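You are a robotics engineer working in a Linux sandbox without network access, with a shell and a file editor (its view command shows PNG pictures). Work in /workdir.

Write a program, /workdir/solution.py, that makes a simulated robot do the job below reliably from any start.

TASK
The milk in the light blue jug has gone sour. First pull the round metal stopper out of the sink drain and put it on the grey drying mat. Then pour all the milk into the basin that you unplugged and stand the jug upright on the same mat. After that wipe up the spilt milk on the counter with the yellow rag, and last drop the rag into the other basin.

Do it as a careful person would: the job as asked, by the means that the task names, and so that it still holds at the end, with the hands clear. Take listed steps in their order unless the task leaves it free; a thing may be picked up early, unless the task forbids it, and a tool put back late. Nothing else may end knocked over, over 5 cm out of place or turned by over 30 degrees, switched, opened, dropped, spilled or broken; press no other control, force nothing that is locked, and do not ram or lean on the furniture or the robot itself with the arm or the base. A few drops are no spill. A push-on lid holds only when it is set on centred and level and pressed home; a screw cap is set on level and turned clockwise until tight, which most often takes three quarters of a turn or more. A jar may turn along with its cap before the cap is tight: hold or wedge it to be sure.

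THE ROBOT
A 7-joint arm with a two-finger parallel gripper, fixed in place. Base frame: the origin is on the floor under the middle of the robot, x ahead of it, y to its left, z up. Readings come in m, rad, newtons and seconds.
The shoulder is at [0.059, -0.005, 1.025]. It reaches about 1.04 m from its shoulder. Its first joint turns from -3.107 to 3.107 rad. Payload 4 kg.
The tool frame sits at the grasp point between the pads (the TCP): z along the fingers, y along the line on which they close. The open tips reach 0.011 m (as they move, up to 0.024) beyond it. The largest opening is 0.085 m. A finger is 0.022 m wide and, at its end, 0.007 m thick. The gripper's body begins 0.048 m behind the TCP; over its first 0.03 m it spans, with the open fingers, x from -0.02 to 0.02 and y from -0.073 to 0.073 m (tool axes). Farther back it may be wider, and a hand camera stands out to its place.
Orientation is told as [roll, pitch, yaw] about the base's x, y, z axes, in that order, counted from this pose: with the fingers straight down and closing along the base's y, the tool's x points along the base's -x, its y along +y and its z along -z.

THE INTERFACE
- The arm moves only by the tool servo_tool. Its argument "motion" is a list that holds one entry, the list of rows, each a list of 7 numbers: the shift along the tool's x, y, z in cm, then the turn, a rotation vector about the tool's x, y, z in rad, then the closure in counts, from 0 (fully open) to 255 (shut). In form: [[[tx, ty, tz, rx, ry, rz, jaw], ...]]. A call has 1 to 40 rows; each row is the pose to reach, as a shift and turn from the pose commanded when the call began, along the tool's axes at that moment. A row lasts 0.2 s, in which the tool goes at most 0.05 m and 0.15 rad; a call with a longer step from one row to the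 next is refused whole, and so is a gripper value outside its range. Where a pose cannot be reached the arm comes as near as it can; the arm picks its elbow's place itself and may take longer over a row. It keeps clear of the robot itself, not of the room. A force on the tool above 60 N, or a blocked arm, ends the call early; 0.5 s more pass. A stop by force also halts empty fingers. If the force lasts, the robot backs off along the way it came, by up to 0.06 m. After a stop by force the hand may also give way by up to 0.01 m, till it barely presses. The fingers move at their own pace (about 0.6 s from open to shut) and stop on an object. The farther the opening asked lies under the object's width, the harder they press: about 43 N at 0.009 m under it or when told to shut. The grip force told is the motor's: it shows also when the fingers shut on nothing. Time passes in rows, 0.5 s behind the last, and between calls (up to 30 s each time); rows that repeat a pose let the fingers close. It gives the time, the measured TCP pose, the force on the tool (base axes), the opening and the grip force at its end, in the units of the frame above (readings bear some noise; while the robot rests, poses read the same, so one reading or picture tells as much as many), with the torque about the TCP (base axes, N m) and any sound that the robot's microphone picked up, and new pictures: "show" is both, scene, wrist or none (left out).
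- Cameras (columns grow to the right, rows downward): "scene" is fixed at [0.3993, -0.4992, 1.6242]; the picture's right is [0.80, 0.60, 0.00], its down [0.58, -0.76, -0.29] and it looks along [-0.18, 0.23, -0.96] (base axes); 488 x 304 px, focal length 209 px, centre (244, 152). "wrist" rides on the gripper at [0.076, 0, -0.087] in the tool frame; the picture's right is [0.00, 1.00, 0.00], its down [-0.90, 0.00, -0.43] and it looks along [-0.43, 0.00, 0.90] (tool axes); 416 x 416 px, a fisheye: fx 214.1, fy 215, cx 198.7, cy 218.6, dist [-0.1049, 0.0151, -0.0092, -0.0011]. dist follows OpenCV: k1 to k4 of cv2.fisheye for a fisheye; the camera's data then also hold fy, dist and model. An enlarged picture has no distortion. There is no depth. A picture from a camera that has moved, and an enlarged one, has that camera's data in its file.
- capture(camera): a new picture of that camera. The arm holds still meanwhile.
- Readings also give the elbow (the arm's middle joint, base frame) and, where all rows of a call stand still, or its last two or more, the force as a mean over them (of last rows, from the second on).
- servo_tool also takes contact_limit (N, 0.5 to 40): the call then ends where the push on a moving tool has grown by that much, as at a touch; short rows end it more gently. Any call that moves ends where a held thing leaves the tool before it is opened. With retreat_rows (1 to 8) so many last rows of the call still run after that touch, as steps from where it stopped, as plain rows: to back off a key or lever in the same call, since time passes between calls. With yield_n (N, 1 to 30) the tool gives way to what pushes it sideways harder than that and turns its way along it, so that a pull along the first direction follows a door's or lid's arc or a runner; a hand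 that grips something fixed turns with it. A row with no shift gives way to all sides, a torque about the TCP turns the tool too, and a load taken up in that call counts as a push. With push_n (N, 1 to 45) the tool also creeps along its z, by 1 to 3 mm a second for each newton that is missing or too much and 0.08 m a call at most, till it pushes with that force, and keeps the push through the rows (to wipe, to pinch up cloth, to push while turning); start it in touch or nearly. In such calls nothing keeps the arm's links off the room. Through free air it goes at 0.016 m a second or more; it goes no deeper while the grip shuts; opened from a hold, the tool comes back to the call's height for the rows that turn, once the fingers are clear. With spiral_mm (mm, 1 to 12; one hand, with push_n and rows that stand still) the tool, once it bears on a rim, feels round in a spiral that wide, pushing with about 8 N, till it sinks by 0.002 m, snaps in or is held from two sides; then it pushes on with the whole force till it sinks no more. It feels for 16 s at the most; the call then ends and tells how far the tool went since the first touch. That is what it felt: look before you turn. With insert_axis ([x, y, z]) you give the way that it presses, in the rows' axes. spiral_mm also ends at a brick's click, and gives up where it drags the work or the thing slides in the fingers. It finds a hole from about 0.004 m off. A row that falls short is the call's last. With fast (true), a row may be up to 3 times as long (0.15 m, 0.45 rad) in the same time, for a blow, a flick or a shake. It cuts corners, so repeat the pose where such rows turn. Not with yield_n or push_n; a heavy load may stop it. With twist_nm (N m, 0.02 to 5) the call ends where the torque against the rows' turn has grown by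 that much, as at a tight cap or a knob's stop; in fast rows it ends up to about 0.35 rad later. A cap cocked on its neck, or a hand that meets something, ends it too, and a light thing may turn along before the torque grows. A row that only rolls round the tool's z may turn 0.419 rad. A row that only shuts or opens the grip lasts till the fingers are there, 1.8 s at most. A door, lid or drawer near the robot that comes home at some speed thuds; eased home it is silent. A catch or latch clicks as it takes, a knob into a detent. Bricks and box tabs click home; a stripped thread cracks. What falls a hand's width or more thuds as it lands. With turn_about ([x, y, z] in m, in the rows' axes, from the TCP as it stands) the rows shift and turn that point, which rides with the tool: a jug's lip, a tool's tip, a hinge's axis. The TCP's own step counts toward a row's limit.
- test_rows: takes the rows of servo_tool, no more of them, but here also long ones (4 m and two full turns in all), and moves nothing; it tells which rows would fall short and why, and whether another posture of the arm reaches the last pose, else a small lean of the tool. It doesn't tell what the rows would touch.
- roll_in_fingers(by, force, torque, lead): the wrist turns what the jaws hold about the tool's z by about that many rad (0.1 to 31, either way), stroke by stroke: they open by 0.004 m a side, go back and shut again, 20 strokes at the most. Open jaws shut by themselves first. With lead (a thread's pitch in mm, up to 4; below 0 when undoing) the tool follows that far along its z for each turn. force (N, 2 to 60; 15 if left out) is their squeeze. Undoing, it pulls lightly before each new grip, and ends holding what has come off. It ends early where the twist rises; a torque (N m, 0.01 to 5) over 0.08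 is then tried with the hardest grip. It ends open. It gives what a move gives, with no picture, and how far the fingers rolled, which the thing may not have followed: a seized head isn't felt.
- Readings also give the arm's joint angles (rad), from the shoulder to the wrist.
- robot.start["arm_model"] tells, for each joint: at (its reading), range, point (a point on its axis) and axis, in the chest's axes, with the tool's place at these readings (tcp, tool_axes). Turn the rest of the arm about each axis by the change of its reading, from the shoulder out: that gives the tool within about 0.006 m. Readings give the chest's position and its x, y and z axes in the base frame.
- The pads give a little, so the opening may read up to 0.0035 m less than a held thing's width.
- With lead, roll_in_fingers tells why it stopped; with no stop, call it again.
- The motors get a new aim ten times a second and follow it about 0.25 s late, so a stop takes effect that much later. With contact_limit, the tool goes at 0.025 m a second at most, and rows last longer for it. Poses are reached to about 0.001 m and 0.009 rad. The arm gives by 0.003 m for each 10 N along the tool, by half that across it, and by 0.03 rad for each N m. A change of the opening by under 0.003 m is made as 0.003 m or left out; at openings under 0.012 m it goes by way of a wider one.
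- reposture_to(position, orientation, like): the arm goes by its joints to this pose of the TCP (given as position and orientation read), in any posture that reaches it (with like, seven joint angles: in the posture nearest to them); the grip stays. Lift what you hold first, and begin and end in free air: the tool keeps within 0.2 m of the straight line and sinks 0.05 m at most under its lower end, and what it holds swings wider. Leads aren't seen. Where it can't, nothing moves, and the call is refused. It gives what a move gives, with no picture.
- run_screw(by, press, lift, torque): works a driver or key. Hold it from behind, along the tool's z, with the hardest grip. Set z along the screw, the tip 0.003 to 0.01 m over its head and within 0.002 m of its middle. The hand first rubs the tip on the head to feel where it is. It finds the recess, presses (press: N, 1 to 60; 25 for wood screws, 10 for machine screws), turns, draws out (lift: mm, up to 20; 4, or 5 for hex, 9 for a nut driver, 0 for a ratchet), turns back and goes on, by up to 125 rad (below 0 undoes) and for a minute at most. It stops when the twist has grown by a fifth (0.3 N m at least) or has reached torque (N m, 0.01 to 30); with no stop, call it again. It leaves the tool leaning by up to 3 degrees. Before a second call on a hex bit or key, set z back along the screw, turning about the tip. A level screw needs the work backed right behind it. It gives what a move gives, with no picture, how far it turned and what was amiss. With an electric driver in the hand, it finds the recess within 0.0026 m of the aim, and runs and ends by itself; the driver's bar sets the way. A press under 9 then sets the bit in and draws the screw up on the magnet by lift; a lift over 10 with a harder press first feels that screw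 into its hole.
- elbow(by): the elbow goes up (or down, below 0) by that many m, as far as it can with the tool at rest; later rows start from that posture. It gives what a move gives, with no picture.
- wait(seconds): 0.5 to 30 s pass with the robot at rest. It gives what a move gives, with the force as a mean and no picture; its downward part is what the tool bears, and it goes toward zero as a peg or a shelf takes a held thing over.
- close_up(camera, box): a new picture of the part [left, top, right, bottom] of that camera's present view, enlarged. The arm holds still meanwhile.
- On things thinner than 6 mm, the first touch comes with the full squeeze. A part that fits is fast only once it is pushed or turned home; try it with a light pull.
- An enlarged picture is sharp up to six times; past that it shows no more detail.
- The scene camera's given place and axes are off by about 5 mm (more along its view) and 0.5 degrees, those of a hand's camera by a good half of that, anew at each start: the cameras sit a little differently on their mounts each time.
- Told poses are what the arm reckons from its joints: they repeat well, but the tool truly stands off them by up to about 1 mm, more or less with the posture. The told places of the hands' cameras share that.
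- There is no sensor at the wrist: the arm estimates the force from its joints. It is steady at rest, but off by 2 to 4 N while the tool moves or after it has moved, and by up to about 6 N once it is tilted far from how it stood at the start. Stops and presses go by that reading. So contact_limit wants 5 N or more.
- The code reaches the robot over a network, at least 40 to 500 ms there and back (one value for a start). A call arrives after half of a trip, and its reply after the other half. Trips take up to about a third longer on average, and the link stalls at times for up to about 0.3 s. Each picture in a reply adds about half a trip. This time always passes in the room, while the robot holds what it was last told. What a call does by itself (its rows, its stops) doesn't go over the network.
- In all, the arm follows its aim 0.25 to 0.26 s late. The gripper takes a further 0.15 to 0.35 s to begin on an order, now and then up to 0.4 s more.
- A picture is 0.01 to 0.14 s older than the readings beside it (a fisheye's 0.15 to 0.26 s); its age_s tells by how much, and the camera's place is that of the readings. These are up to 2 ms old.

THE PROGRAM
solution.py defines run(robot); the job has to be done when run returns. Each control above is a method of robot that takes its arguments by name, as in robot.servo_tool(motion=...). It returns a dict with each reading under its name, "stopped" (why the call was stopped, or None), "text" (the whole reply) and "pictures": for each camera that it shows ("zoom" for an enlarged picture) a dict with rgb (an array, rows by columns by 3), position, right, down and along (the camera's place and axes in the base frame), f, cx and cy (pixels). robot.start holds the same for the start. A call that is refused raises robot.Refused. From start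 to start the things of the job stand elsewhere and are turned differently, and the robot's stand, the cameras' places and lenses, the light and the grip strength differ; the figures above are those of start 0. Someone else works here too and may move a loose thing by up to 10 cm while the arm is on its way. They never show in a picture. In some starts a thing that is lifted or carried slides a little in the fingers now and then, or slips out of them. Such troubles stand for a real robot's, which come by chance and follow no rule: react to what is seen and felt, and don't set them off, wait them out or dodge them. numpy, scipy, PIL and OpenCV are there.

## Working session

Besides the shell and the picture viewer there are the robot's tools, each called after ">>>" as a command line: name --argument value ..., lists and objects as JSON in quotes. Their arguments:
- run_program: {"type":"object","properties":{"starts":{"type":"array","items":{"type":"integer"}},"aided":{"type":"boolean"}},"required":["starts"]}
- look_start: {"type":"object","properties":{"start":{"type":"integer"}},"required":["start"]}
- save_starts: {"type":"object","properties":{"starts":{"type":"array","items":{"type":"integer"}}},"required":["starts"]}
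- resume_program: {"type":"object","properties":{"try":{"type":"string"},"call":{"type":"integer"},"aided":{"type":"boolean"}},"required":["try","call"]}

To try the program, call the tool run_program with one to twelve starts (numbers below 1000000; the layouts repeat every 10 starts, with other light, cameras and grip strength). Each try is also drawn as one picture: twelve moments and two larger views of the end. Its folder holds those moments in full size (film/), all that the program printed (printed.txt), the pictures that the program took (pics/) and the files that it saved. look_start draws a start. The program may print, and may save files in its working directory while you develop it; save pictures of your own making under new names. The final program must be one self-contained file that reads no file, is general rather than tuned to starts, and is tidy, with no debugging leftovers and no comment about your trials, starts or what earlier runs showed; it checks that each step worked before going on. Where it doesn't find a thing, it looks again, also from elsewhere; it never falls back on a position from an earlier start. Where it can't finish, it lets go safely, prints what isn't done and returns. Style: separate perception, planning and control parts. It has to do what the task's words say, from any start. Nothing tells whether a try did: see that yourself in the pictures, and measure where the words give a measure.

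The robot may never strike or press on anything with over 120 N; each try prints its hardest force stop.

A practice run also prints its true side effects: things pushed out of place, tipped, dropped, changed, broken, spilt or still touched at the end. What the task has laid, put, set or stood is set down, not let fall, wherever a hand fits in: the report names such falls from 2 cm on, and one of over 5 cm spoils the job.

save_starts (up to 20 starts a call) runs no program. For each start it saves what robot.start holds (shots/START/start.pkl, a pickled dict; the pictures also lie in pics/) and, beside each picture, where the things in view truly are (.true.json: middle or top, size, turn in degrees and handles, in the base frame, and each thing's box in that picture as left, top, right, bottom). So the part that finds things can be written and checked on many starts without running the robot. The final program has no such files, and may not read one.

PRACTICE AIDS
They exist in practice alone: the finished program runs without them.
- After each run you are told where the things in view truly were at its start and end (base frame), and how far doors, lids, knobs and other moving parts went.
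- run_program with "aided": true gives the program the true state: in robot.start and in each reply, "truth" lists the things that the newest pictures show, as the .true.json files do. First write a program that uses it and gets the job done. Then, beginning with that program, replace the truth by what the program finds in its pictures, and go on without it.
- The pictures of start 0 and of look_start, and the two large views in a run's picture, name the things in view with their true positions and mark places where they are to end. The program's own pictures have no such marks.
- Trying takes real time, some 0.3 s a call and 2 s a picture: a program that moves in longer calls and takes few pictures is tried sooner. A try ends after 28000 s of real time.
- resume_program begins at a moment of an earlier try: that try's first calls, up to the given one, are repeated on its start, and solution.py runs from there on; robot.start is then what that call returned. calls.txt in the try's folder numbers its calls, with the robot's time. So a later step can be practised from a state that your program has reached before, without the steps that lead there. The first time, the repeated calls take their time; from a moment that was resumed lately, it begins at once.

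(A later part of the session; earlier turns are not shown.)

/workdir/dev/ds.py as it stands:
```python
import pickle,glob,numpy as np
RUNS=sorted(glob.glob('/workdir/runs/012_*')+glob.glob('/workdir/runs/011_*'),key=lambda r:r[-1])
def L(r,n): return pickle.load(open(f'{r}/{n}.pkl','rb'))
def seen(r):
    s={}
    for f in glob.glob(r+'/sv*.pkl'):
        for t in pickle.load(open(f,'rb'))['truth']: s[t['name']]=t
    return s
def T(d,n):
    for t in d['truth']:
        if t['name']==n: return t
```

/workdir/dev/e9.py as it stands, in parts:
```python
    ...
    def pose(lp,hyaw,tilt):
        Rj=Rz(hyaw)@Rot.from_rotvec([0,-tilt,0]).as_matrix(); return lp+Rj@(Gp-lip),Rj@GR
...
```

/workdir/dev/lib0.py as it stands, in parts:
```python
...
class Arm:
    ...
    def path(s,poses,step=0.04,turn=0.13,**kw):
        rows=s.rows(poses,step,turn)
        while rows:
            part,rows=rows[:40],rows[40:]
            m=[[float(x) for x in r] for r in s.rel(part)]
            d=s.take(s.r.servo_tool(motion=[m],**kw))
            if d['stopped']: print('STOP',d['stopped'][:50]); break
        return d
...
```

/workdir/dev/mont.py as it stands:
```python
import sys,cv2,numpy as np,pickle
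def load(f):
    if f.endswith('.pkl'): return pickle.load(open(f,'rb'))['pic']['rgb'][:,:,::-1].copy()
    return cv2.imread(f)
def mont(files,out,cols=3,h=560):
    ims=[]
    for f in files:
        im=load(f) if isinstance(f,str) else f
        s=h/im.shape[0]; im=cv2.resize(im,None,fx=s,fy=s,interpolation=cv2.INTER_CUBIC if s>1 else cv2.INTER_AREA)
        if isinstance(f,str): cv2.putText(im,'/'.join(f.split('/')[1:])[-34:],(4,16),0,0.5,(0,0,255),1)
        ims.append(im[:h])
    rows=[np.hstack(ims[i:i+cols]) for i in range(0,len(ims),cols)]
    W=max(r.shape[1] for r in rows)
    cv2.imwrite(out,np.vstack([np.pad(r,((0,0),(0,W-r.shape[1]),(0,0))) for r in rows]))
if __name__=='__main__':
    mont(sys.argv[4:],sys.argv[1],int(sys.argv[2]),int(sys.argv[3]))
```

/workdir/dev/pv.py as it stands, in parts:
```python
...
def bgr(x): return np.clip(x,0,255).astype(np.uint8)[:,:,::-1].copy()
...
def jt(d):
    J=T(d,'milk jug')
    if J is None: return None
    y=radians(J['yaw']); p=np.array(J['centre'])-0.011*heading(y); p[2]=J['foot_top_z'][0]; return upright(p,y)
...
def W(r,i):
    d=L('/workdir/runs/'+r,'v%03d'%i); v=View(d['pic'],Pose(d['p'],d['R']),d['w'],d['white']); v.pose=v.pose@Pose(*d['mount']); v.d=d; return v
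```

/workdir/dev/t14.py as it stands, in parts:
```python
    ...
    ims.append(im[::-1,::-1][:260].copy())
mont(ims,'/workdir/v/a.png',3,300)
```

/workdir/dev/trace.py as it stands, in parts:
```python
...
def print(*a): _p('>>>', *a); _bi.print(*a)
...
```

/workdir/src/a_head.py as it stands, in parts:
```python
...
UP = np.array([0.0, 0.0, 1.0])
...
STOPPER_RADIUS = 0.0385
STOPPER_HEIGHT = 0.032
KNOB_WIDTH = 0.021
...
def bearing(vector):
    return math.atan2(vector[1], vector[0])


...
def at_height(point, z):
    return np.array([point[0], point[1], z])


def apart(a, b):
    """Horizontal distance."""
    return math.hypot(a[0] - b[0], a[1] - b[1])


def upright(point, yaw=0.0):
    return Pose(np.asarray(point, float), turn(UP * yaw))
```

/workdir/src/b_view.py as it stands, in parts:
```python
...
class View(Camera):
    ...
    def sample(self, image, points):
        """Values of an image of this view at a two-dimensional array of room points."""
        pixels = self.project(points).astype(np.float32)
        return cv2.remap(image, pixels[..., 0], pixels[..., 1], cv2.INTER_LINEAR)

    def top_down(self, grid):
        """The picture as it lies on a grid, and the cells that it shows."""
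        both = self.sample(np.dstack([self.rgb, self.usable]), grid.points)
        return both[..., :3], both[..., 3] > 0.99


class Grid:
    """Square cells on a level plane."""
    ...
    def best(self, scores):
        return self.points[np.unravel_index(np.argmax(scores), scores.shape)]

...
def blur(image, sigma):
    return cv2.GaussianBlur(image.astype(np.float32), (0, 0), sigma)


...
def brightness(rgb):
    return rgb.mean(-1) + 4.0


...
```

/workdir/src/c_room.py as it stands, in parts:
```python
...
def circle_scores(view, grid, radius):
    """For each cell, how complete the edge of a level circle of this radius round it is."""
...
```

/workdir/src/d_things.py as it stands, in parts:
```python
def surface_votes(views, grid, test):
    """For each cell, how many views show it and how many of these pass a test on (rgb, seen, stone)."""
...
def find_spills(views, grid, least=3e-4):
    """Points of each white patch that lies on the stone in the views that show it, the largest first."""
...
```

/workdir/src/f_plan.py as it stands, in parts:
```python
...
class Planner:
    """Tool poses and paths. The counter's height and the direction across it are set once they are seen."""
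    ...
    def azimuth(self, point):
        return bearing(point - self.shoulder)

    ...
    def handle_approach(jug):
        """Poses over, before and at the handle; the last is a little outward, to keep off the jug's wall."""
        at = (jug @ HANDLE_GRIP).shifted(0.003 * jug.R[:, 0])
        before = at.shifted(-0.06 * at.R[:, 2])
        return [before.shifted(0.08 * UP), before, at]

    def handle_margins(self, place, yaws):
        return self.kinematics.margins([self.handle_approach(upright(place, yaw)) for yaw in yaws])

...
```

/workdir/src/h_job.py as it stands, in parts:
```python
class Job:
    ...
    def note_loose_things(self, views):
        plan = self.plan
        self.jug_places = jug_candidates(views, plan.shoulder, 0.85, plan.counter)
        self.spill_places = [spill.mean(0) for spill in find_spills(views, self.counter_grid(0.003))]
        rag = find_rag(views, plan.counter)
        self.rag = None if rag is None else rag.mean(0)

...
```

```bash
cd /workdir/dev && cat > t15.py <<'EOF'
from pv import *
import sys
ims=[]
for a in sys.argv[2:]:
    run,i=a.split(':'); v=W(run,int(i)); im=bgr(v.raw); cv2.putText(im,a[4:],(4,16),0,0.5,(0,255,255),1); ims.append(im)
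mont(ims,'/workdir/v/a.png',int(sys.argv[1]),416)
EOF
python t15.py 4 017_start30:10 017_start30:11 017_start30:12 017_start30:13 017_start37:12 017_start37:13 017_start37:14 017_start37:15;  awk '/>>> Setback/{f=1} f' ../runs/017_start37/log.txt | grep -E "look|stopper" | head -16
```

```text
# stopper_is_on_mat t 94.2
   look 12
  find_stopper None
  find_stopper None
  find_stopper None
   look 13
  find_stopper None
  find_stopper None
  find_stopper None
   look 14
  find_stopper [0.4807 0.2489 0.934 ]
  stopper False [0.4807 0.2489 0.934 ] true [0.479, 0.252, 0.934]
# take_stopper t 111.2
   look 15
  find_stopper [0.4807 0.2539 0.934 ]
# put_stopper_on_mat t 121.2
```

View /workdir/v/a.png

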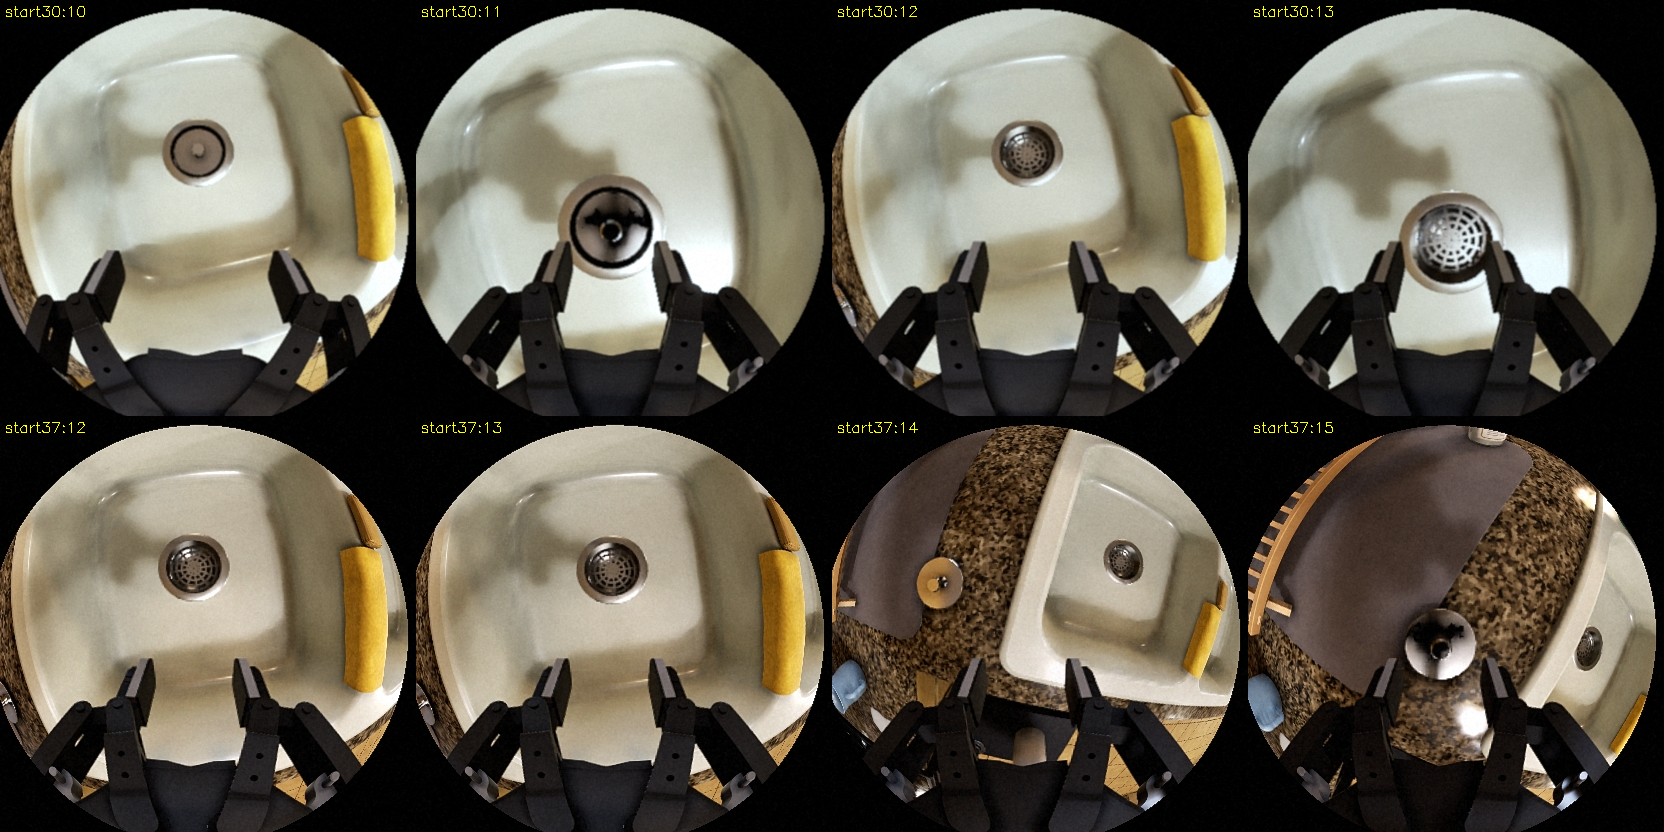

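```bash
cd /workdir && for s in 32 33 34 36 39; do echo "== $s"; awk '/# wipe_up/{f=1} f' runs/017_start$s/log.txt | grep -E "look|find_spills|film|Setback|# " | cut -c1-120 | tr '\n' ' ' | sed -E 's/ +/ /g; s/array//g; s/find_spills/S/g' | cut -c1-900; echo; done; sed -n 86,104p runs/017_start39/log.txt | sed -E 's/ F \[[^]]*\]//' | cut -c1-170
```

```text
== 32
# wipe_up t 295.0 look 39 look 40 S [] look 41 S [] film 77.9 look 42 S [] film 3.3 look 43 S [] film 0.0 # wipe_up t 375.4 look 44 look 45 S [] look 46 S [] film 0.0 # drop_rag t 407.9 # rag_is_in_basin t 422.0 look 47 look 48 

== 33
# wipe_up t 326.9 look 40 look 41 S [] look 42 S [] film 89.2 look 43 S [] film 4.1 look 44 S [] film 7.0 look 45 S [] film 1.5 # drop_rag t 432.5 # rag_is_in_basin t 448.0 look 46 look 47 

== 34
# wipe_up t 357.8 look 38 look 39 S [] look 40 S [] film 63.4 look 41 S [] film 0.0 # drop_rag t 430.6 # rag_is_in_basin t 448.2 look 42 look 43 

== 36
# wipe_up t 411.0 look 46 look 47 S [(([0.354, 0.169, 0.916]), 2.0)] look 48 S [(([0.356, 0.169, 0.916]), 2.0)] look 49 S [(([0.352, 0.171, 0.916]), 1.0)] look 50 S [] film 10.2 look 51 S [] film 15.2 look 52 S [] film 2.4 >>> Setback: milk still shows on the counter # get_clear t 592.6 # wipe_up t 592.6 look 53 look 54 S [] look 55 S [] film 0.0 # drop_rag t 636.4 # rag_is_in_basin t 653.2 look 56 look 57 

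== 39
# wipe_up t 330.8 look 41 look 42 S [] look 43 S [(([0.059, 0.229, 0.915]), 1.0)] look 44 S [(([0.061, 0.231, 0.915]), 1.1)] >>> Setback: stopped in row 32: the arm was blocked (hand on something outside); the commanded pose is now the measured # get_clear t 418.8 # wipe_up t 421.6 look 45 look 46 S [(([0.067, 0.239, 0.915]), 3.4)] look 47 S [(([0.067, 0.238, 0.915]), 3.3)] look 48 S [(([0.068, 0.24 , 0.915]), 4.0)] >>> Setback: stopped in row 32: the arm was blocked; the commanded pose is now the measured one # get_clear t 511.6 # wipe_up t 514.2 look 49 look 50 S [(([0.069, 0.241, 0.915]), 4.0)] look 51 S [(([0.068, 0.241, 0.915]), 3.8), (([0.11 , 0.275, 0.915]), 1.4)] look 52 S [(([0.117, 0.278, 0.915]), 5.5), (([0.068, 0.241, 0.915]), 4.3)] >>> Setback: stopped in row 40: the arm was blocked; the commanded pose is now the measured one # get_clear t 610.3 # wipe_up t 613.1 look 53 loo

    mv  [0.1791, 0.416, 1.0889] w 0.0349 q [0.89, 0.36, -0.6, 1.35, 0.2, 1.51, -0.0] 
# locate_jug t 152.4
    mv  [0.1977, 0.3631, 1.1341] w 0.0349 q [0.78, 0.19, -0.54, 1.39, 0.1, 1.56, -0.1] 
   look 17
  jugfit [0.2152 0.4142 0.9158] yaw -81.8 tilt 0.0 q 1.00 err [2.8 0.4 0.8] yaw 0.2 truetilt 0
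  full True
# take_jug t 155.3
    mv  [0.1774, 0.335, 1.1349] w 0.0248 q [0.12, 0.15, -1.9, 1.93, 0.96, 1.46, -1.75] the arm fell short of a pose
>>> Setback: the arm fell short of a pose
# get_clear t 162.0
    grip 180  [0.1774, 0.3351, 1.1348] w 0.0248 g 0.1 
# locate_jug t 162.8
    mv  [0.197, 0.3661, 1.1335] w 0.0248 q [0.35, 0.67, -1.74, 1.38, 0.7, 1.81, -0.71] 
   look 18
  jugfit [0.2156 0.4145 0.9159] yaw -81.7 tilt 0.0 q 1.00 err [2.5 0.8 0.9] yaw 0.3 truetilt 0
  full True
# take_jug t 166.7
    mv  [0.17, 0.3262, 1.0921] w 0.0248 q [1.1, 0.41, -1.28, 2.07, 1.13, 1.84, -2.51] 
   look 19
```

```bash
cd /workdir/dev && cat > t16.py <<'EOF'
from pv import *
import os
def score(view,guess,search):
    half = search + STOPPER_RADIUS + 0.005
    grid = Grid(guess, half, 0.001)
    rim = circle_scores(view, grid, STOPPER_RADIUS)
    knob = circle_scores(view, Grid(guess + UP * STOPPER_HEIGHT / 2, half, 0.001), KNOB_WIDTH / 2)
    both = np.minimum(ndimage.maximum_filter(rim, 7), ndimage.maximum_filter(knob, 7))
    p=grid.best(np.where(both > 0.9 * both.max(), rim + knob, -1))
    a=np.linspace(0,2*np.pi,96,endpoint=False); r=np.arange(0.014,0.029,0.001)[:,None]
    pts=p+np.dstack([r*np.cos(a),r*np.sin(a),0*r*a])
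    g=view.sample(np.log(brightness(view.rgb)+10),pts)
    hp=ndimage.gaussian_filter1d(g,0.7,axis=1,mode='wrap')-ndimage.gaussian_filter1d(g,2.5,axis=1,mode='wrap')
    return p,both.max(),np.median(np.abs(hp))
for run in sorted(glob.glob('/workdir/runs/017*')):
    r=os.path.basename(run); out=[]
    for i in range(10,18):
        if not os.path.exists(run+'/v%03d.pkl'%i): break
        v=W(r,i)
        if v.d['stage'][-1] not in('stopper_is_on_mat','take_stopper'): continue
        t=T(v.d,'sink stopper'); s=T(v.d,'washing-up sink')
        if t:
            p,b,h=score(v,np.array(t['centre']),0.02); out.append('S%d %.2f %.3f'%(i,b,h))
        if s and (not t or apart(t['centre'],s['centre'])>0.05) and apart(v.pose.p,s['centre'])<0.3:
            p,b,h=score(v,at_height(s['centre'],0.744),0.03); out.append('strainer%d %.2f %.3f'%(i,b,h))
    print(r[-2:],' | '.join(out))
EOF
python t16.py
```

```text
30 S10 0.49 0.005 | S11 0.67 0.063 | S12 0.00 0.059 | strainer12 0.45 0.040 | S13 0.00 0.010 | strainer13 0.36 0.083 | S14 0.00 0.051 | strainer14 0.54 0.064 | S15 0.00 0.017 | strainer15 0.39 0.095 | S16 0.00 0.060 | strainer16 0.47 0.061 | S17 0.00 0.013 | strainer17 0.38 0.096
31 S10 0.46 0.006 | S11 0.64 0.065 | S12 0.44 0.006
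32 S10 0.38 0.004 | S11 0.46 0.004 | S12 0.72 0.062 | S13 0.62 0.004
33 S10 0.38 0.005 | S11 0.41 0.005 | S12 0.53 0.006 | S13 0.65 0.070 | S14 0.53 0.006
34 S10 0.48 0.003 | S11 0.71 0.080 | S12 0.53 0.003
35 S10 0.52 0.003 | S11 0.78 0.079 | S12 0.43 0.004 | strainer12 0.49 0.025
36 S10 0.57 0.006 | S11 0.67 0.072 | S12 0.60 0.008
37 S10 0.51 0.008 | S11 0.58 0.077 | S12 0.00 0.033 | strainer12 0.38 0.062 | S13 0.00 0.029 | strainer13 0.41 0.062 | S14 0.46 0.009 | strainer14 0.45 0.057 | S15 0.56 0.060 | S16 0.46 0.010
38 S10 0.52 0.002 | S11 0.67 0.087 | S12 0.49 0.003
39 S10 0.58 0.009 | S11 0.70 0.056 | S12 0.59 0.013
```

```bash
cd /workdir/dev && cat > t10.py <<'EOF'
from pv import *
import sys
ims=[]
for a in sys.argv[1:]:
    run,lo,hi,x,y=a.split(':'); grid=Grid(np.array([float(x),float(y),0.915]),0.16,0.001)
    prev=None
    for i in range(int(lo),int(hi)+1):
        v=W(run,i); rgb,seen=v.top_down(grid)
        if i in(int(lo),int(lo)+1): ims.append(bgr(rgb*1.3)[::-1,::-1].copy())
        log=np.log(blur(rgb[...,2],2)+6)
        if prev is not None:
            d=blur(prev-log,4); ims.append(cv2.applyColorMap(np.uint8(np.clip(128+d*400,0,255)),cv2.COLORMAP_JET)[::-1,::-1].copy())
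        prev=log
mont(ims,'/workdir/v/a.png',7,250)
EOF
grep -A30 "# locate_spills" ../runs/017_start33/log.txt | grep find_spills;grep -A30 "# locate_spills" ../runs/017_start36/log.txt | grep find_spills; grep -A30 "# locate_spills" ../runs/017_start32/log.txt | grep find_spills; python t10.py 017_start33:40:45:0.188:0.517 017_start36:47:52:0.357:0.307 017_start32:39:44:0.437:0.244
```

```text
  find_spills [(array([0.188, 0.517, 0.915]), 69.5), (array([-0.102,  0.329,  0.915]), 37.9), (array([ 0.636, -0.585,  0.915]), 16.5)]
  find_spills [(array([0.356, 0.308, 0.916]), 71.7), (array([0.09 , 0.326, 0.916]), 4.1)]
  find_spills [(array([0.428, 0.237, 0.915]), 67.3), (array([0.072, 0.339, 0.915]), 6.8)]
```

View /workdir/v/a.png

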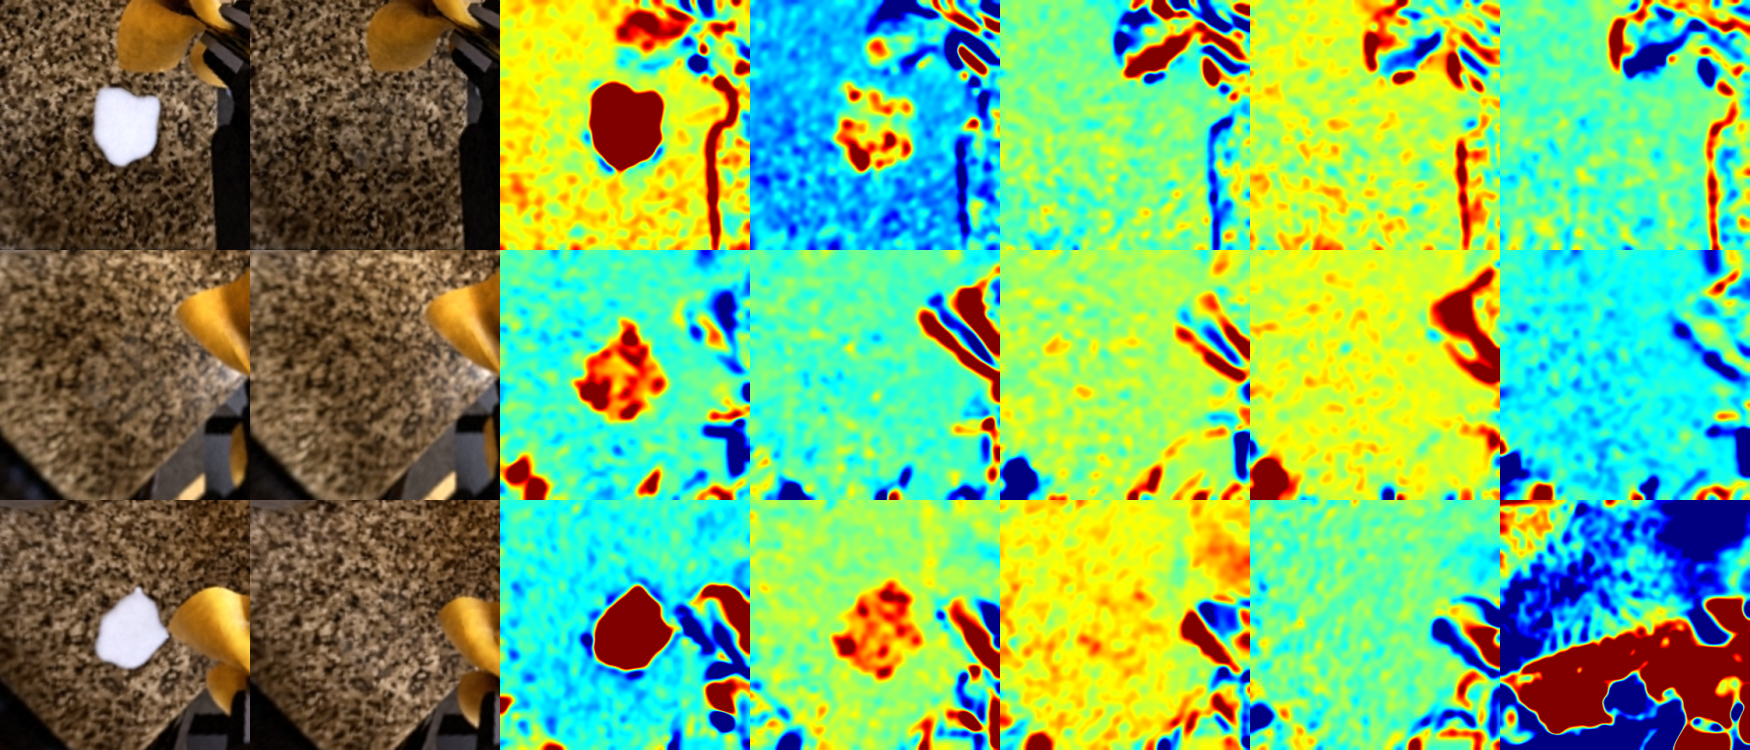

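```bash
cd /workdir/dev && cat > t17.py <<'EOF'
from pv import *
import os
def views_of(r,stage):
    out=[]
    for f in sorted(glob.glob('/workdir/runs/%s/v*.pkl'%r)):
        i=int(f[-7:-4]); d=pickle.load(open(f,'rb'))
        if d['stage'] and d['stage'][-1]==stage: out.append(W(r,i))
    return out
if __name__=='__main__':
  for run in sorted(glob.glob('/workdir/runs/017*')):
    r=os.path.basename(run); vs=views_of(r,'locate_spills')
    if not vs: continue
    for views,grid in ((vs[:10],Grid(np.array([0.059,-0.005,0.915]),0.95,0.003)),(vs[10:12],None)):
        if grid is None: grid=Grid(at_height(sps[0].mean(0),0.915),0.25,0.002)
        sps=find_spills(views,grid)
        shown,passed=surface_votes(views,grid,lambda rgb,seen,stone:stone)
        out=[]
        for sp in sps:
            m=spatial.cKDTree(sp).query(grid.points,distance_upper_bound=0.06)[0]
            ring=(m>0.015)&(m<0.04)
            ev=np.sqrt(np.linalg.eigvalsh(np.cov(sp[:,:2].T)))
            out.append('%s A%.0f asp%.1f stone%.2f/%.2f'%(sp.mean(0)[:2].round(2),len(sp)*grid.cell**2*1e4,ev[1]/ev[0],passed[ring].sum()/shown[ring].sum(),np.mean(passed[ring]>0.6*np.maximum(shown[ring],1))))
        print(r[-2:],len(views),' | '.join(out))
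EOF
python t17.py
cat > t16.py <<'EOF'
from pv import *
import os
def score(view,guess,search):
    half = search + STOPPER_RADIUS + 0.005
    grid = Grid(guess, half, 0.001)
    rim = circle_scores(view, grid, STOPPER_RADIUS)
    knob = circle_scores(view, Grid(guess + UP * STOPPER_HEIGHT / 2, half, 0.001), KNOB_WIDTH / 2)
    k=ndimage.maximum_filter(knob, 7)
    s=rim+k; i=np.unravel_index(np.argmax(s),s.shape); p=grid.points[i]
    a=np.linspace(0,2*np.pi,96,endpoint=False); r=np.arange(0.014,0.029,0.001)[:,None]
    pts=p+np.dstack([r*np.cos(a),r*np.sin(a),0*r*a])
    g=view.sample(np.log(brightness(view.rgb)+10),pts)
    hp=ndimage.gaussian_filter1d(g,0.7,axis=1,mode='wrap')-ndimage.gaussian_filter1d(g,2.5,axis=1,mode='wrap')
    return p,rim[i],k[i],np.median(np.abs(hp))
for run in sorted(glob.glob('/workdir/runs/017*')):
    r=os.path.basename(run); out=[]
    for i in range(10,16):
        if not os.path.exists(run+'/v%03d.pkl'%i): break
        v=W(r,i)
        if v.d['stage'][-1] not in('stopper_is_on_mat','take_stopper'): continue
        t=T(v.d,'sink stopper'); s=T(v.d,'washing-up sink'); c='c' if v.d['stage'][-1]=='take_stopper' else 'f'
        if t and apart(v.pose.p,t['centre'])<0.25:
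            p,a,b,h=score(v,np.array(t['centre']),0.02); out.append('S%s %.2f %.2f %.3f e%.0f'%(c,a,b,h,1000*apart(p,t['centre'])))
        if s and (not t or apart(t['centre'],s['centre'])>0.05) and apart(v.pose.p,s['centre'])<0.45:
            p,a,b,h=score(v,at_height(s['centre'],0.744),0.03); out.append('strainer%s %.2f %.2f %.3f'%(c,a,b,h))
    print(r[-2:],' | '.join(out))
EOF
python t16.py
```

```text
31 10 [0.09 0.62] A72 asp1.1 stone1.00/1.00 | [-0.18  0.42] A41 asp8.5 stone0.72/0.70
31 2 [0.09 0.62] A70 asp1.1 stone1.00/1.00 | [-0.14  0.44] A10 asp2.5 stone0.67/0.43
32 10 [0.43 0.24] A67 asp1.2 stone0.99/1.00 | [0.07 0.34] A6 asp6.0 stone0.60/0.42
32 2 [0.43 0.24] A66 asp1.2 stone0.99/0.97 | [ 0.61 -0.  ] A3 asp2.4 stone0.67/0.63
33 10 [0.19 0.52] A69 asp1.1 stone1.00/1.00 | [-0.1   0.33] A39 asp7.5 stone0.76/0.68 | [ 0.63 -0.59] A15 asp2.7 stone0.21/0.21
33 2 [0.19 0.52] A69 asp1.1 stone1.00/1.00
34 10 [0.43 0.31] A73 asp1.1 stone1.00/1.00 | [0.08 0.39] A12 asp14.3 stone0.64/0.47
34 2 [0.43 0.31] A71 asp1.1 stone0.99/0.97
35 10 [0.09 0.72] A69 asp1.1 stone1.00/1.00 | [-0.17  0.5 ] A57 asp6.1 stone0.66/0.63
35 2 [0.09 0.72] A68 asp1.1 stone1.00/1.00
36 10 [0.36 0.31] A72 asp1.1 stone1.00/1.00 | [0.09 0.33] A4 asp1.5 stone0.33/0.20
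36 2 [0.36 0.31] A71 asp1.1 stone0.96/0.92
37 10 [0.09 0.42] A69 asp1.1 stone1.00/1.00 | [-0.23  0.25] A15 asp5.1 stone0.82/0.72
37 2 [0.09 0.42] A69 asp1.1 stone0.98/0.95 | [-0.13  0.25] A12 asp3.6 stone0.62/0.45
38 10 [0.08 0.62] A65 asp1.2 stone1.00/1.00 | [-0.14  0.41] A13 asp6.2 stone0.51/0.51
38 2 [0.08 0.62] A64 asp1.2 stone1.00/1.00
39 10 [0.04 0.37] A67 asp1.2 stone0.96/0.91 | [ 0.42 -0.74] A24 asp5.5 stone0.20/0.20 | [ 0.35 -0.1 ] A12 asp3.1 stone0.10/0.13
39 2 [0.04 0.37] A64 asp1.2 stone0.92/0.83
30 Sf 0.96 0.49 0.005 e1 | Sc 0.79 0.64 0.062 e1 | strainerf 0.68 0.33 0.064 | strainerc 0.49 0.32 0.064 | strainerf 0.66 0.54 0.064 | strainerc 0.62 0.30 0.076
31 Sf 0.94 0.46 0.006 e2 | Sc 0.71 0.64 0.064 e6 | Sf 0.95 0.40 0.006 e2 | strainerf 0.49 0.83 0.016
32 Sf 0.95 0.32 0.004 e1 | Sf 0.95 0.46 0.004 e0 | Sc 0.73 0.72 0.072 e4 | Sf 0.86 0.62 0.004 e1
33 Sf 0.94 0.35 0.005 e2 | Sf 0.93 0.40 0.005 e2 | Sf 0.88 0.53 0.006 e1 | Sc 0.77 0.65 0.072 e3 | Sf 0.85 0.53 0.006 e4 | strainerf 0.34 0.55 0.053
34 Sf 0.94 0.48 0.003 e1 | Sc 0.76 0.71 0.075 e0 | Sf 0.91 0.53 0.003 e2 | strainerf 0.39 0.62 0.025
35 Sf 0.96 0.52 0.003 e2 | Sc 0.90 0.78 0.071 e2 | Sf 0.93 0.40 0.004 e2 | strainerf 0.45 0.63 0.027
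36 Sf 0.88 0.57 0.005 e1 | Sc 0.81 0.67 0.065 e1 | Sf 0.87 0.59 0.008 e2 | strainerf 0.32 0.72 0.017
37 Sf 0.96 0.51 0.008 e1 | Sc 0.82 0.58 0.080 e4 | strainerf 0.73 0.34 0.088 | strainerf 0.75 0.33 0.089 | Sf 0.86 0.44 0.009 e4 | strainerf 0.50 0.41 0.056 | Sc 0.63 0.56 0.064 e3 | strainerc 0.45 0.29 0.039
38 Sf 0.95 0.52 0.002 e1 | Sc 0.73 0.67 0.078 e1 | Sf 0.91 0.49 0.003 e4 | strainerf 0.46 0.56 0.032
39 Sf 0.92 0.58 0.009 e1 | Sc 0.71 0.70 0.068 e6 | Sf 0.82 0.58 0.012 e2 | strainerf 0.51 0.50 0.020
```

```bash
cd /workdir/dev && cat > k3.py <<'EOF'
from pv import *
st0=pickle.load(open('/workdir/shots/0/start.pkl','rb'))
P=Planner(st0); P.counter=0.915; K=P.kinematics
print(K.limits.T, K.points)
for r in RUNS:
    s=seen(r); j=jt(dict(truth=list(s.values()))); out=[]
    for off in (145,155,165,175,185,195):
        jj=upright(j.p,P.azimuth(j.p)-radians(off)); path=P.handle_approach(jj)
        w=[p.p-0.31*p.R[:,2]-P.shoulder for p in path]
        out.append('%d: m%.2f r%.2f az%.0f'%(off,P.handle_margins(j.p,[jj.yaw])[0],min(np.hypot(*x[:2]) for x in w),np.degrees(bearing(w[0]))))
    print(r[-2:],'r%.2f az%.0f'%(apart(j.p,P.shoulder),np.degrees(P.azimuth(j.p))),' | '.join(out))
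EOF
python k3.py; cd ..; for s in 31 32 33 34 35 36 37 38 39; do echo -n "$s: "; awk '/# take_jug/{f=1} /# pour/{f=0} f' runs/017_start$s/log.txt | grep -E "mv" | sed -E 's/.* q (\[[^]]*\]).*/\1/' | head -4 | tr '\n' ' '; echo; done; sed -n 104,135p runs/017_start39/log.txt | sed -E 's/ F \[[^]]*\]//' | cut -c1-150
```

```text
[[-3.054 -2.199 -3.054  0.035 -3.054 -2.042 -3.054]
 [ 3.054  2.199  3.054  2.531  3.054  2.042  3.054]] [[ 0.06  -0.     0.896]
 [ 0.059 -0.005  1.025]
 [ 0.066 -0.013  1.235]
 [ 0.079 -0.01   1.445]
 [ 0.239 -0.135  1.493]
 [ 0.318 -0.201  1.518]
 [ 0.318 -0.201  1.351]]
20 r0.46 az19 145: m0.15 r0.27 az68 | 155: m0.30 r0.32 az67 | 165: m0.28 r0.38 az66 | 175: m0.14 r0.43 az63 | 185: m0.01 r0.47 az60 | 195: m-0.12 r0.52 az57
21 r0.58 az73 145: m0.45 r0.37 az107 | 155: m0.31 r0.43 az109 | 165: m0.11 r0.48 az109 | 175: m-0.06 r0.53 az108 | 185: m-0.21 r0.58 az107 | 195: m-0.34 r0.62 az104
22 r0.50 az13 145: m0.21 r0.30 az56 | 155: m0.35 r0.36 az57 | 165: m0.32 r0.41 az56 | 175: m0.16 r0.46 az54 | 185: m0.02 r0.51 az52 | 195: m-0.13 r0.55 az49
23 r0.61 az67 145: m0.49 r0.40 az98 | 155: m0.34 r0.45 az100 | 165: m0.14 r0.50 az101 | 175: m-0.04 r0.55 az100 | 185: m-0.19 r0.60 az99 | 195: m-0.31 r0.65 az97
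t4 r0.51 az23 145: m0.24 r0.31 az64 | 155: m0.38 r0.37 az65 | 165: m0.29 r0.42 az64 | 175: m0.14 r0.47 az62 | 185: m-0.01 r0.52 az60 | 195: m-0.16 r0.56 az57
25 r0.71 az76 145: m0.54 r0.49 az101 | 155: m0.31 r0.54 az103 | 165: m0.12 r0.60 az105 | 175: m-0.03 r0.65 az104 | 185: m-1.00 r0.70 az104 | 195: m-1.00 r0.75 az102
26 r0.38 az29 145: m0.03 r0.22 az90 | 155: m0.18 r0.27 az87 | 165: m0.22 r0.32 az84 | 175: m0.11 r0.37 az80 | 185: m-0.00 r0.42 az76 | 195: m-0.10 r0.46 az71
27 r0.51 az72 145: m0.32 r0.32 az112 | 155: m0.31 r0.37 az113 | 165: m0.11 r0.42 az113 | 175: m-0.05 r0.47 az111 | 185: m-0.19 r0.52 az109 | 195: m-0.32 r0.57 az106
t8 r0.65 az70 145: m0.56 r0.43 az99 | 155: m0.33 r0.49 az101 | 165: m0.13 r0.54 az102 | 175: m-0.04 r0.59 az101 | 185: m-0.19 r0.64 az100 | 195: m-1.00 r0.69 az99
29 r0.44 az69 145: m0.15 r0.26 az120 | 155: m0.27 r0.31 az120 | 165: m0.12 r0.36 az118 | 175: m-0.03 r0.41 az115 | 185: m-0.15 r0.46 az112 | 195: m-0.27 r0.51 az108
31: [1.46, 0.33, -0.53, 1.9, 1.27, 1.37, -2.16] [1.52, 0.49, -0.5, 2.0, 1.35, 1.36, -2.42] [1.52, 0.49, -0.49, 1.99, 1.36, 1.36, -2.42] [1.44, 0.56, -0.44, 2.0, 1.48, 1.26, -2.46] 
32: [0.83, 0.3, -0.21, 1.88, 1.03, 1.53, -2.27] [0.85, 0.44, -0.2, 2.01, 1.07, 1.41, -2.49] [0.84, 0.45, -0.2, 1.98, 1.06, 1.42, -2.48] [0.75, 0.5, -0.14, 2.05, 1.17, 1.29, -2.53] 
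33: [1.61, 0.36, -0.14, 1.8, 1.22, 1.25, -2.08] [1.63, 0.49, -0.13, 1.91, 1.29, 1.18, -2.31] [1.64, 0.5, -0.13, 1.88, 1.28, 1.21, -2.31] [1.55, 0.57, -0.08, 1.9, 1.39, 1.09, -2.37] 
34: [0.88, 0.33, -0.34, 1.86, 1.06, 1.57, -2.28] [0.91, 0.46, -0.32, 1.99, 1.1, 1.46, -2.51] [0.91, 0.47, -0.32, 1.97, 1.09, 1.47, -2.51] [0.81, 0.51, -0.26, 2.03, 1.19, 1.34, -2.54] 
35: [1.67, 0.49, -0.15, 1.58, 1.25, 1.16, -1.93] [1.7, 0.61, -0.11, 1.67, 1.35, 1.11, -2.15] [1.7, 0.62, -0.12, 1.65, 1.33, 1.12, -2.14] [1.62, 0.69, -0.08, 1.64, 1.41, 1.03, -2.18] 
36: [0.92, 0.3, -0.76, 1.99, 0.83, 1.85, -2.61] [1.04, 0.44, -0.67, 2.14, 0.84, 1.68, -2.83] [1.03, 0.44, -0.66, 2.13, 0.84, 1.68, -2.83] [0.94, 0.46, -0.61, 2.26, 0.96, 1.54, -2.87] 
37: [1.04, 0.28, -1.08, 2.1, 1.3, 1.48, -2.26] [1.22, 0.5, -0.96, 2.22, 1.4, 1.55, -2.58] [1.24, 0.51, -0.96, 2.19, 1.38, 1.57, -2.57] [1.13, 0.59, -0.9, 2.22, 1.55, 1.49, -2.6] 
38: [1.55, 0.36, -0.24, 1.81, 1.29, 1.17, -2.03] [1.58, 0.49, -0.21, 1.93, 1.43, 1.12, -2.31] [1.58, 0.5, -0.22, 1.9, 1.39, 1.15, -2.29] [1.5, 0.58, -0.17, 1.88, 1.5, 1.05, -2.33] 
39: [0.12, 0.15, -1.9, 1.93, 0.96, 1.46, -1.75] [0.35, 0.67, -1.74, 1.38, 0.7, 1.81, -0.71] [1.1, 0.41, -1.28, 2.07, 1.13, 1.84, -2.51] [1.37, 0.5, -0.96, 2.21, 1.15, 1.68, -2.75] 
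   look 19
  jugfit [0.2135 0.4147 0.9164] yaw -81.6 tilt 0.0 q 0.91 err [ 2.1 -1.3  1.4] yaw 0.4 truetilt 0
    mv  [0.168, 0.3262, 1.0115] w 0.0244 q [1.37, 0.5, -0.96, 2.21, 1.15, 1.68, -2.75] 
   look 20
  jugfit [0.2149 0.416  0.9149] yaw -83.2 tilt 0.0 q 0.88 err [ 0.9  0.3 -0.1] yaw -1.2 truetilt 0
    mv  [0.1676, 0.328, 1.012] w 0.0248 q [1.37, 0.51, -0.96, 2.19, 1.14, 1.69, -2.74] 
    mv {'contact_limit': 8} [0.2178, 0.3397, 0.9825] w 0.0248 q [1.26, 0.56, -0.89, 2.26, 1.3, 1.59, -2.77] 
    mv  [0.2176, 0.3427, 0.9827] w 0.0248 q [1.27, 0.56, -0.88, 2.24, 1.29, 1.6, -2.76] 
    grip 255  [0.2177, 0.3432, 0.9832] w 0.0108 g 22.8 
    mv  [0.2177, 0.3427, 0.9966] w 0.0108 q [1.25, 0.52, -0.9, 2.22, 1.27, 1.6, -2.7] 
   look 21
  jugfit [0.2192 0.4142 0.9238] yaw -81.6 tilt 2.3 q 0.88 err [ 0.3  3.9 -0.2] yaw -0.6 truetilt 2
# pour t 184.8
    mv  [0.4396, -0.1257, 1.0385] w 0.0108 q [0.18, 0.4, -0.26, 1.96, 1.06, 1.47, -2.43] 
   look 22
  jugfit [ 0.5145 -0.135   0.9662] yaw -177.8 tilt 1.4 q 0.82 err [-3.3  4.5 -0.8] yaw 0.2 truetilt 2
    mv  [0.574, -0.1203, 1.0732] w 0.0108 q [0.39, 0.87, 0.02, 1.71, 1.48, 1.77, -0.59] 
    mv  [0.439, -0.1262, 1.0397] w 0.0108 q [0.38, 0.38, 0.01, 1.97, 1.01, 1.38, -2.37] 
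   look 23
  jugfit [ 0.5143 -0.1357  0.9673] yaw -177.5 tilt 1.5 q 0.84 err [-4.1  4.5 -1.7] yaw -0.5 truetilt 1
# put_jug_on_mat t 220.1
    mv  [0.5815, 0.2008, 1.0429] w 0.0108 q [0.52, 0.32, -0.26, 2.08, 1.74, 0.77, -2.24] 
   look 24
  jugfit [0.6042 0.2695 0.9718] yaw -98.0 tilt 2.7 q 0.85 err [-1.4  5.5 -0.2] yaw 0.0 truetilt 1
    mv  [0.5816, 0.2011, 1.0015] w 0.0108 q [0.52, 0.4, -0.26, 2.13, 1.87, 0.81, -2.41] 
    mv {'contact_limit': 6} [0.5812, 0.2016, 0.9882] w 0.0108 q [0.52, 0.44, -0.26, 2.15, 1.92, 0.84, -2.49] stopped in row 4: the force on the tool c
    grip 180  [0.5809, 0.2014, 0.9884] w 0.0248 g 0.0 
    mv  [0.5811, 0.1982, 0.9861] w 0.0252 q [0.52, 0.44, -0.26, 2.16, 1.94, 0.85, -2.49] 
    mv  [0.5287, 0.2018, 1.0963] w 0.0252 q [0.55, 0.14, -0.32, 2.08, 1.46, 0.83, -2.0] 
# locate_jug t 234.5
    mv  [0.5178, 0.2299, 1.1086] w 0.0252 q [-0.07, 0.23, -0.67, 1.53, 0.21, 1.0, -0.16] 
   look 25
```

```bash
cd /workdir/dev && cat > t18.py <<'EOF'
import glob,pickle,sys,numpy as np
for run in sorted(glob.glob('/workdir/runs/'+sys.argv[1]+'*')):
    last={}; out=[]
    for f in sorted(glob.glob(run+'/v*.pkl')):
        d=pickle.load(open(f,'rb'))
        for t in d['truth'] or []:
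            c=np.array(t['centre']); n=t['name']
            if n in last and np.linalg.norm(c-last[n][0])>0.025: out.append('%s %s->%s(%s) %.2f'%(n.split()[-1],last[n][1],f[-7:-4],d['stage'][-1][:8],np.linalg.norm(c-last[n][0])))
            last[n]=(c,f[-7:-4])
    print(run[-2:],'; '.join(out[:6]))
EOF
python t18.py 017; python t18.py 016
```

```text
30 stopper 011->012(stopper_) 0.41
31 stopper 011->012(stopper_) 0.41; jug 018->019(pour) 0.56; jug 020->021(put_jug_) 0.36; jug 021->022(locate_j) 0.06; rag 037->038(wipe_up) 0.72; rag 041->042(wipe_up) 0.24
32 stopper 012->013(stopper_) 0.52; jug 019->020(pour) 0.58; jug 021->022(put_jug_) 0.43; jug 022->023(locate_j) 0.06; rag 038->039(wipe_up) 0.70; rag 043->044(wipe_up) 0.25
33 stopper 013->014(stopper_) 0.48; jug 020->021(pour) 0.65; jug 022->023(put_jug_) 0.41; jug 023->024(locate_j) 0.05; rag 039->040(wipe_up) 0.70; rag 045->046(rag_is_i) 0.86
34 stopper 011->012(stopper_) 0.40; jug 018->019(pour) 0.59; jug 020->021(put_jug_) 0.36; lid 021->021(put_jug_) 0.12; jug 021->022(locate_j) 0.05; rag 037->038(wipe_up) 0.71
35 stopper 011->012(stopper_) 0.39; jug 018->019(pour) 0.59; jug 020->021(put_jug_) 0.38; lid 021->021(put_jug_) 0.12; jug 021->022(locate_j) 0.06; rag 037->038(wipe_up) 0.72
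36 stopper 011->012(stopper_) 0.41; jug 026->027(pour) 0.56; jug 028->029(put_jug_) 0.34; jug 029->030(locate_j) 0.06; rag 045->046(wipe_up) 0.72; rag 055->056(rag_is_i) 0.88
37 stopper 011->012(stopper_) 0.41; stopper 015->016(stopper_) 0.10; jug 020->021(pour) 0.65; jug 022->023(put_jug_) 0.42; jug 023->024(locate_j) 0.05; rag 039->040(wipe_up) 0.71
38 stopper 011->012(stopper_) 0.46; jug 014->015(locate_j) 0.03; jug 020->021(pour) 0.58; jug 022->023(put_jug_) 0.41; jug 023->024(locate_j) 0.06; rag 039->040(wipe_up) 0.72
39 stopper 011->012(stopper_) 0.46; jug 021->022(pour) 0.61; jug 023->024(put_jug_) 0.40; lid 024->024(put_jug_) 0.12; jug 024->025(locate_j) 0.05; rag 040->041(wipe_up) 0.72Traceback (most recent call last):
  File "/workdir/dev/t18.py", line 8, in <module>
    if n in last and np.linalg.norm(c-last[n][0])>0.025: out.append('%s %s->%s(%s) %.2f'%(n.split()[-1],last[n][1],f[-7:-4],d['stage'][-1][:8],np.linalg.norm(c-last[n][0])))
                                                                                                                            ~~~~~~~~~~^^^^
IndexError: list index out of range
```

```bash
cd /workdir; for s in 36 38 34; do echo == $s; awk '/# locate_jug/{f=1} /# take_jug/{exit} f' runs/017_start$s/log.txt | grep -E "jugfit|grip|turn_jug" | sed -E 's/ F \[[^]]*\]//' | cut -c1-120 | head -40; done
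```

```text
== 36
  jugfit [0.3971 0.1851 0.9201] yaw 45.1 tilt 0.0 q 0.78 err [0.5 1.1 5.1] yaw -1.9 truetilt 0
# turn_jug t 116.5
  jugfit [0.3969 0.1841 0.917 ] yaw 45.6 tilt 0.0 q 0.65 err [-0.3  0.6  2. ] yaw -1.4 truetilt 0
    grip 255  [0.3866, 0.2227, 1.0223] w 0.0088 g 28.5 
    grip 150  [0.3693, 0.1585, 1.0233] w 0.0356 g 0.0 
  jugfit [0.3959 0.1838 0.9201] yaw 166.4 tilt 0.0 q 0.84 err [ 0.2 -1.7  5.1] yaw 1.4 truetilt 0
# turn_jug t 148.2
  jugfit [0.3954 0.1837 0.9189] yaw 166.6 tilt 0.0 q 0.60 err [ 0.7 -1.5  3.9] yaw 1.6 truetilt 0
    grip 255  [0.3717, 0.216, 1.0221] w 0.0076 g 29.9 
    grip 150  [0.3547, 0.1809, 1.0232] w 0.0348 g 0.1 
  jugfit [0.3896 0.1821 0.9204] yaw -139.8 tilt 0.0 q 0.93 err [-1.5 -1.3  5.4] yaw -0.8 truetilt 0
# turn_jug t 172.2
  jugfit [0.3891 0.1811 0.9167] yaw -138.6 tilt 0.0 q 0.73 err [-0.5 -0.8  1.7] yaw 0.4 truetilt 0
    grip 255  [0.3519, 0.1952, 1.024] w 0.0084 g 29.4 
    grip 150  [0.3513, 0.191, 1.0246] w 0.0356 g 0.0 
  jugfit [0.3849 0.1817 0.921 ] yaw -135.9 tilt 0.0 q 0.89 err [-1.5 -1.3  6. ] yaw -0.9 truetilt 0
# turn_jug t 191.6
  jugfit [0.3841 0.181  0.9165] yaw -134.4 tilt 0.0 q 0.77 err [-0.4 -1.4  1.5] yaw 0.6 truetilt 0
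    grip 255  [0.3454, 0.1919, 1.0228] w 0.0088 g 29.5 
    grip 150  [0.3457, 0.1917, 1.0231] w 0.0356 g 0.0 
  jugfit [0.3803 0.1833 0.9205] yaw -136.3 tilt 0.0 q 0.84 err [-2.1 -1.4  5.5] yaw -1.3 truetilt 0
# turn_jug t 211.3
  jugfit [0.38   0.1824 0.9169] yaw -134.6 tilt 0.0 q 0.76 err [-1.3 -0.9  1.9] yaw 0.4 truetilt 0
    grip 255  [0.3419, 0.1936, 1.0228] w 0.0088 g 29.9 
    grip 150  [0.3426, 0.1917, 1.0234] w 0.0356 g 0.0 
  jugfit [0.3765 0.1837 0.9205] yaw -134.5 tilt 0.0 q 0.90 err [-1.2 -1.1  5.5] yaw -1.5 truetilt 0
== 38
  jugfit [0.2791 0.612  0.9183] yaw 111.9 tilt 0.0 q 0.93 err [-1.3  1.6  3.3] yaw -0.1 truetilt 0
# turn_jug t 108.6
  jugfit [0.2798 0.6125 0.9157] yaw 111.5 tilt 0.0 q 0.75 err [-1.1  0.8  0.7] yaw -0.5 truetilt 0
    grip 255  [0.2457, 0.6311, 1.0222] w 0.0085 g 34.4 
    grip 150  [0.2772, 0.5736, 1.0225] w 0.0347 g 0.1 
    grip 150  [0.2736, 0.5724, 1.0701] w 0.0347 g 0.1 
    grip 150  [0.2735, 0.5702, 1.0775] w 0.0347 g 0.1 
    grip 150  [0.2735, 0.5688, 1.084] w 0.0347 g 0.1 
    grip 150  [0.2737, 0.5666, 1.0909] w 0.0347 g 0.1 
    grip 150  [0.2734, 0.565, 1.0979] w 0.0347 g 0.0 
  jugfit [0.2762 0.6072 0.9172] yaw -131.0 tilt 0.0 q 0.95 err [0.1 0.2 2.2] yaw -1.0 truetilt 0
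# turn_jug t 150.3
  jugfit [0.2761 0.6074 0.9155] yaw -130.4 tilt 0.0 q 0.81 err [-0.   0.1  0.5] yaw -0.4 truetilt 0
    grip 255  [0.2371, 0.6011, 1.0202] w 0.0075 g 34.8 
    grip 150  [0.2589, 0.5689, 1.0221] w 0.0347 g 0.0 
  jugfit [0.2697 0.6012 0.9169] yaw -70.9 tilt 0.0 q 0.94 err [-0.  -0.7  1.9] yaw 0.1 truetilt 0
== 34
  jugfit [0.5304 0.1967 0.919 ] yaw 170.1 tilt 0.0 q 0.93 err [ 0.7 -1.5  4. ] yaw 0.1 truetilt 0
# turn_jug t 134.9
  jugfit [0.5307 0.1955 0.9158] yaw 169.7 tilt 0.0 q 0.68 err [ 0.2 -0.3  0.8] yaw -0.3 truetilt 0
    grip 255  [0.5049, 0.2267, 1.0217] w 0.0082 g 22.3 
    grip 150  [0.4902, 0.1896, 1.0238] w 0.0347 g 0.1 
  jugfit [0.5236 0.1929 0.9195] yaw -134.7 tilt 0.0 q 0.94 err [ 0.1 -1.7  4.5] yaw 0.3 truetilt 0
```

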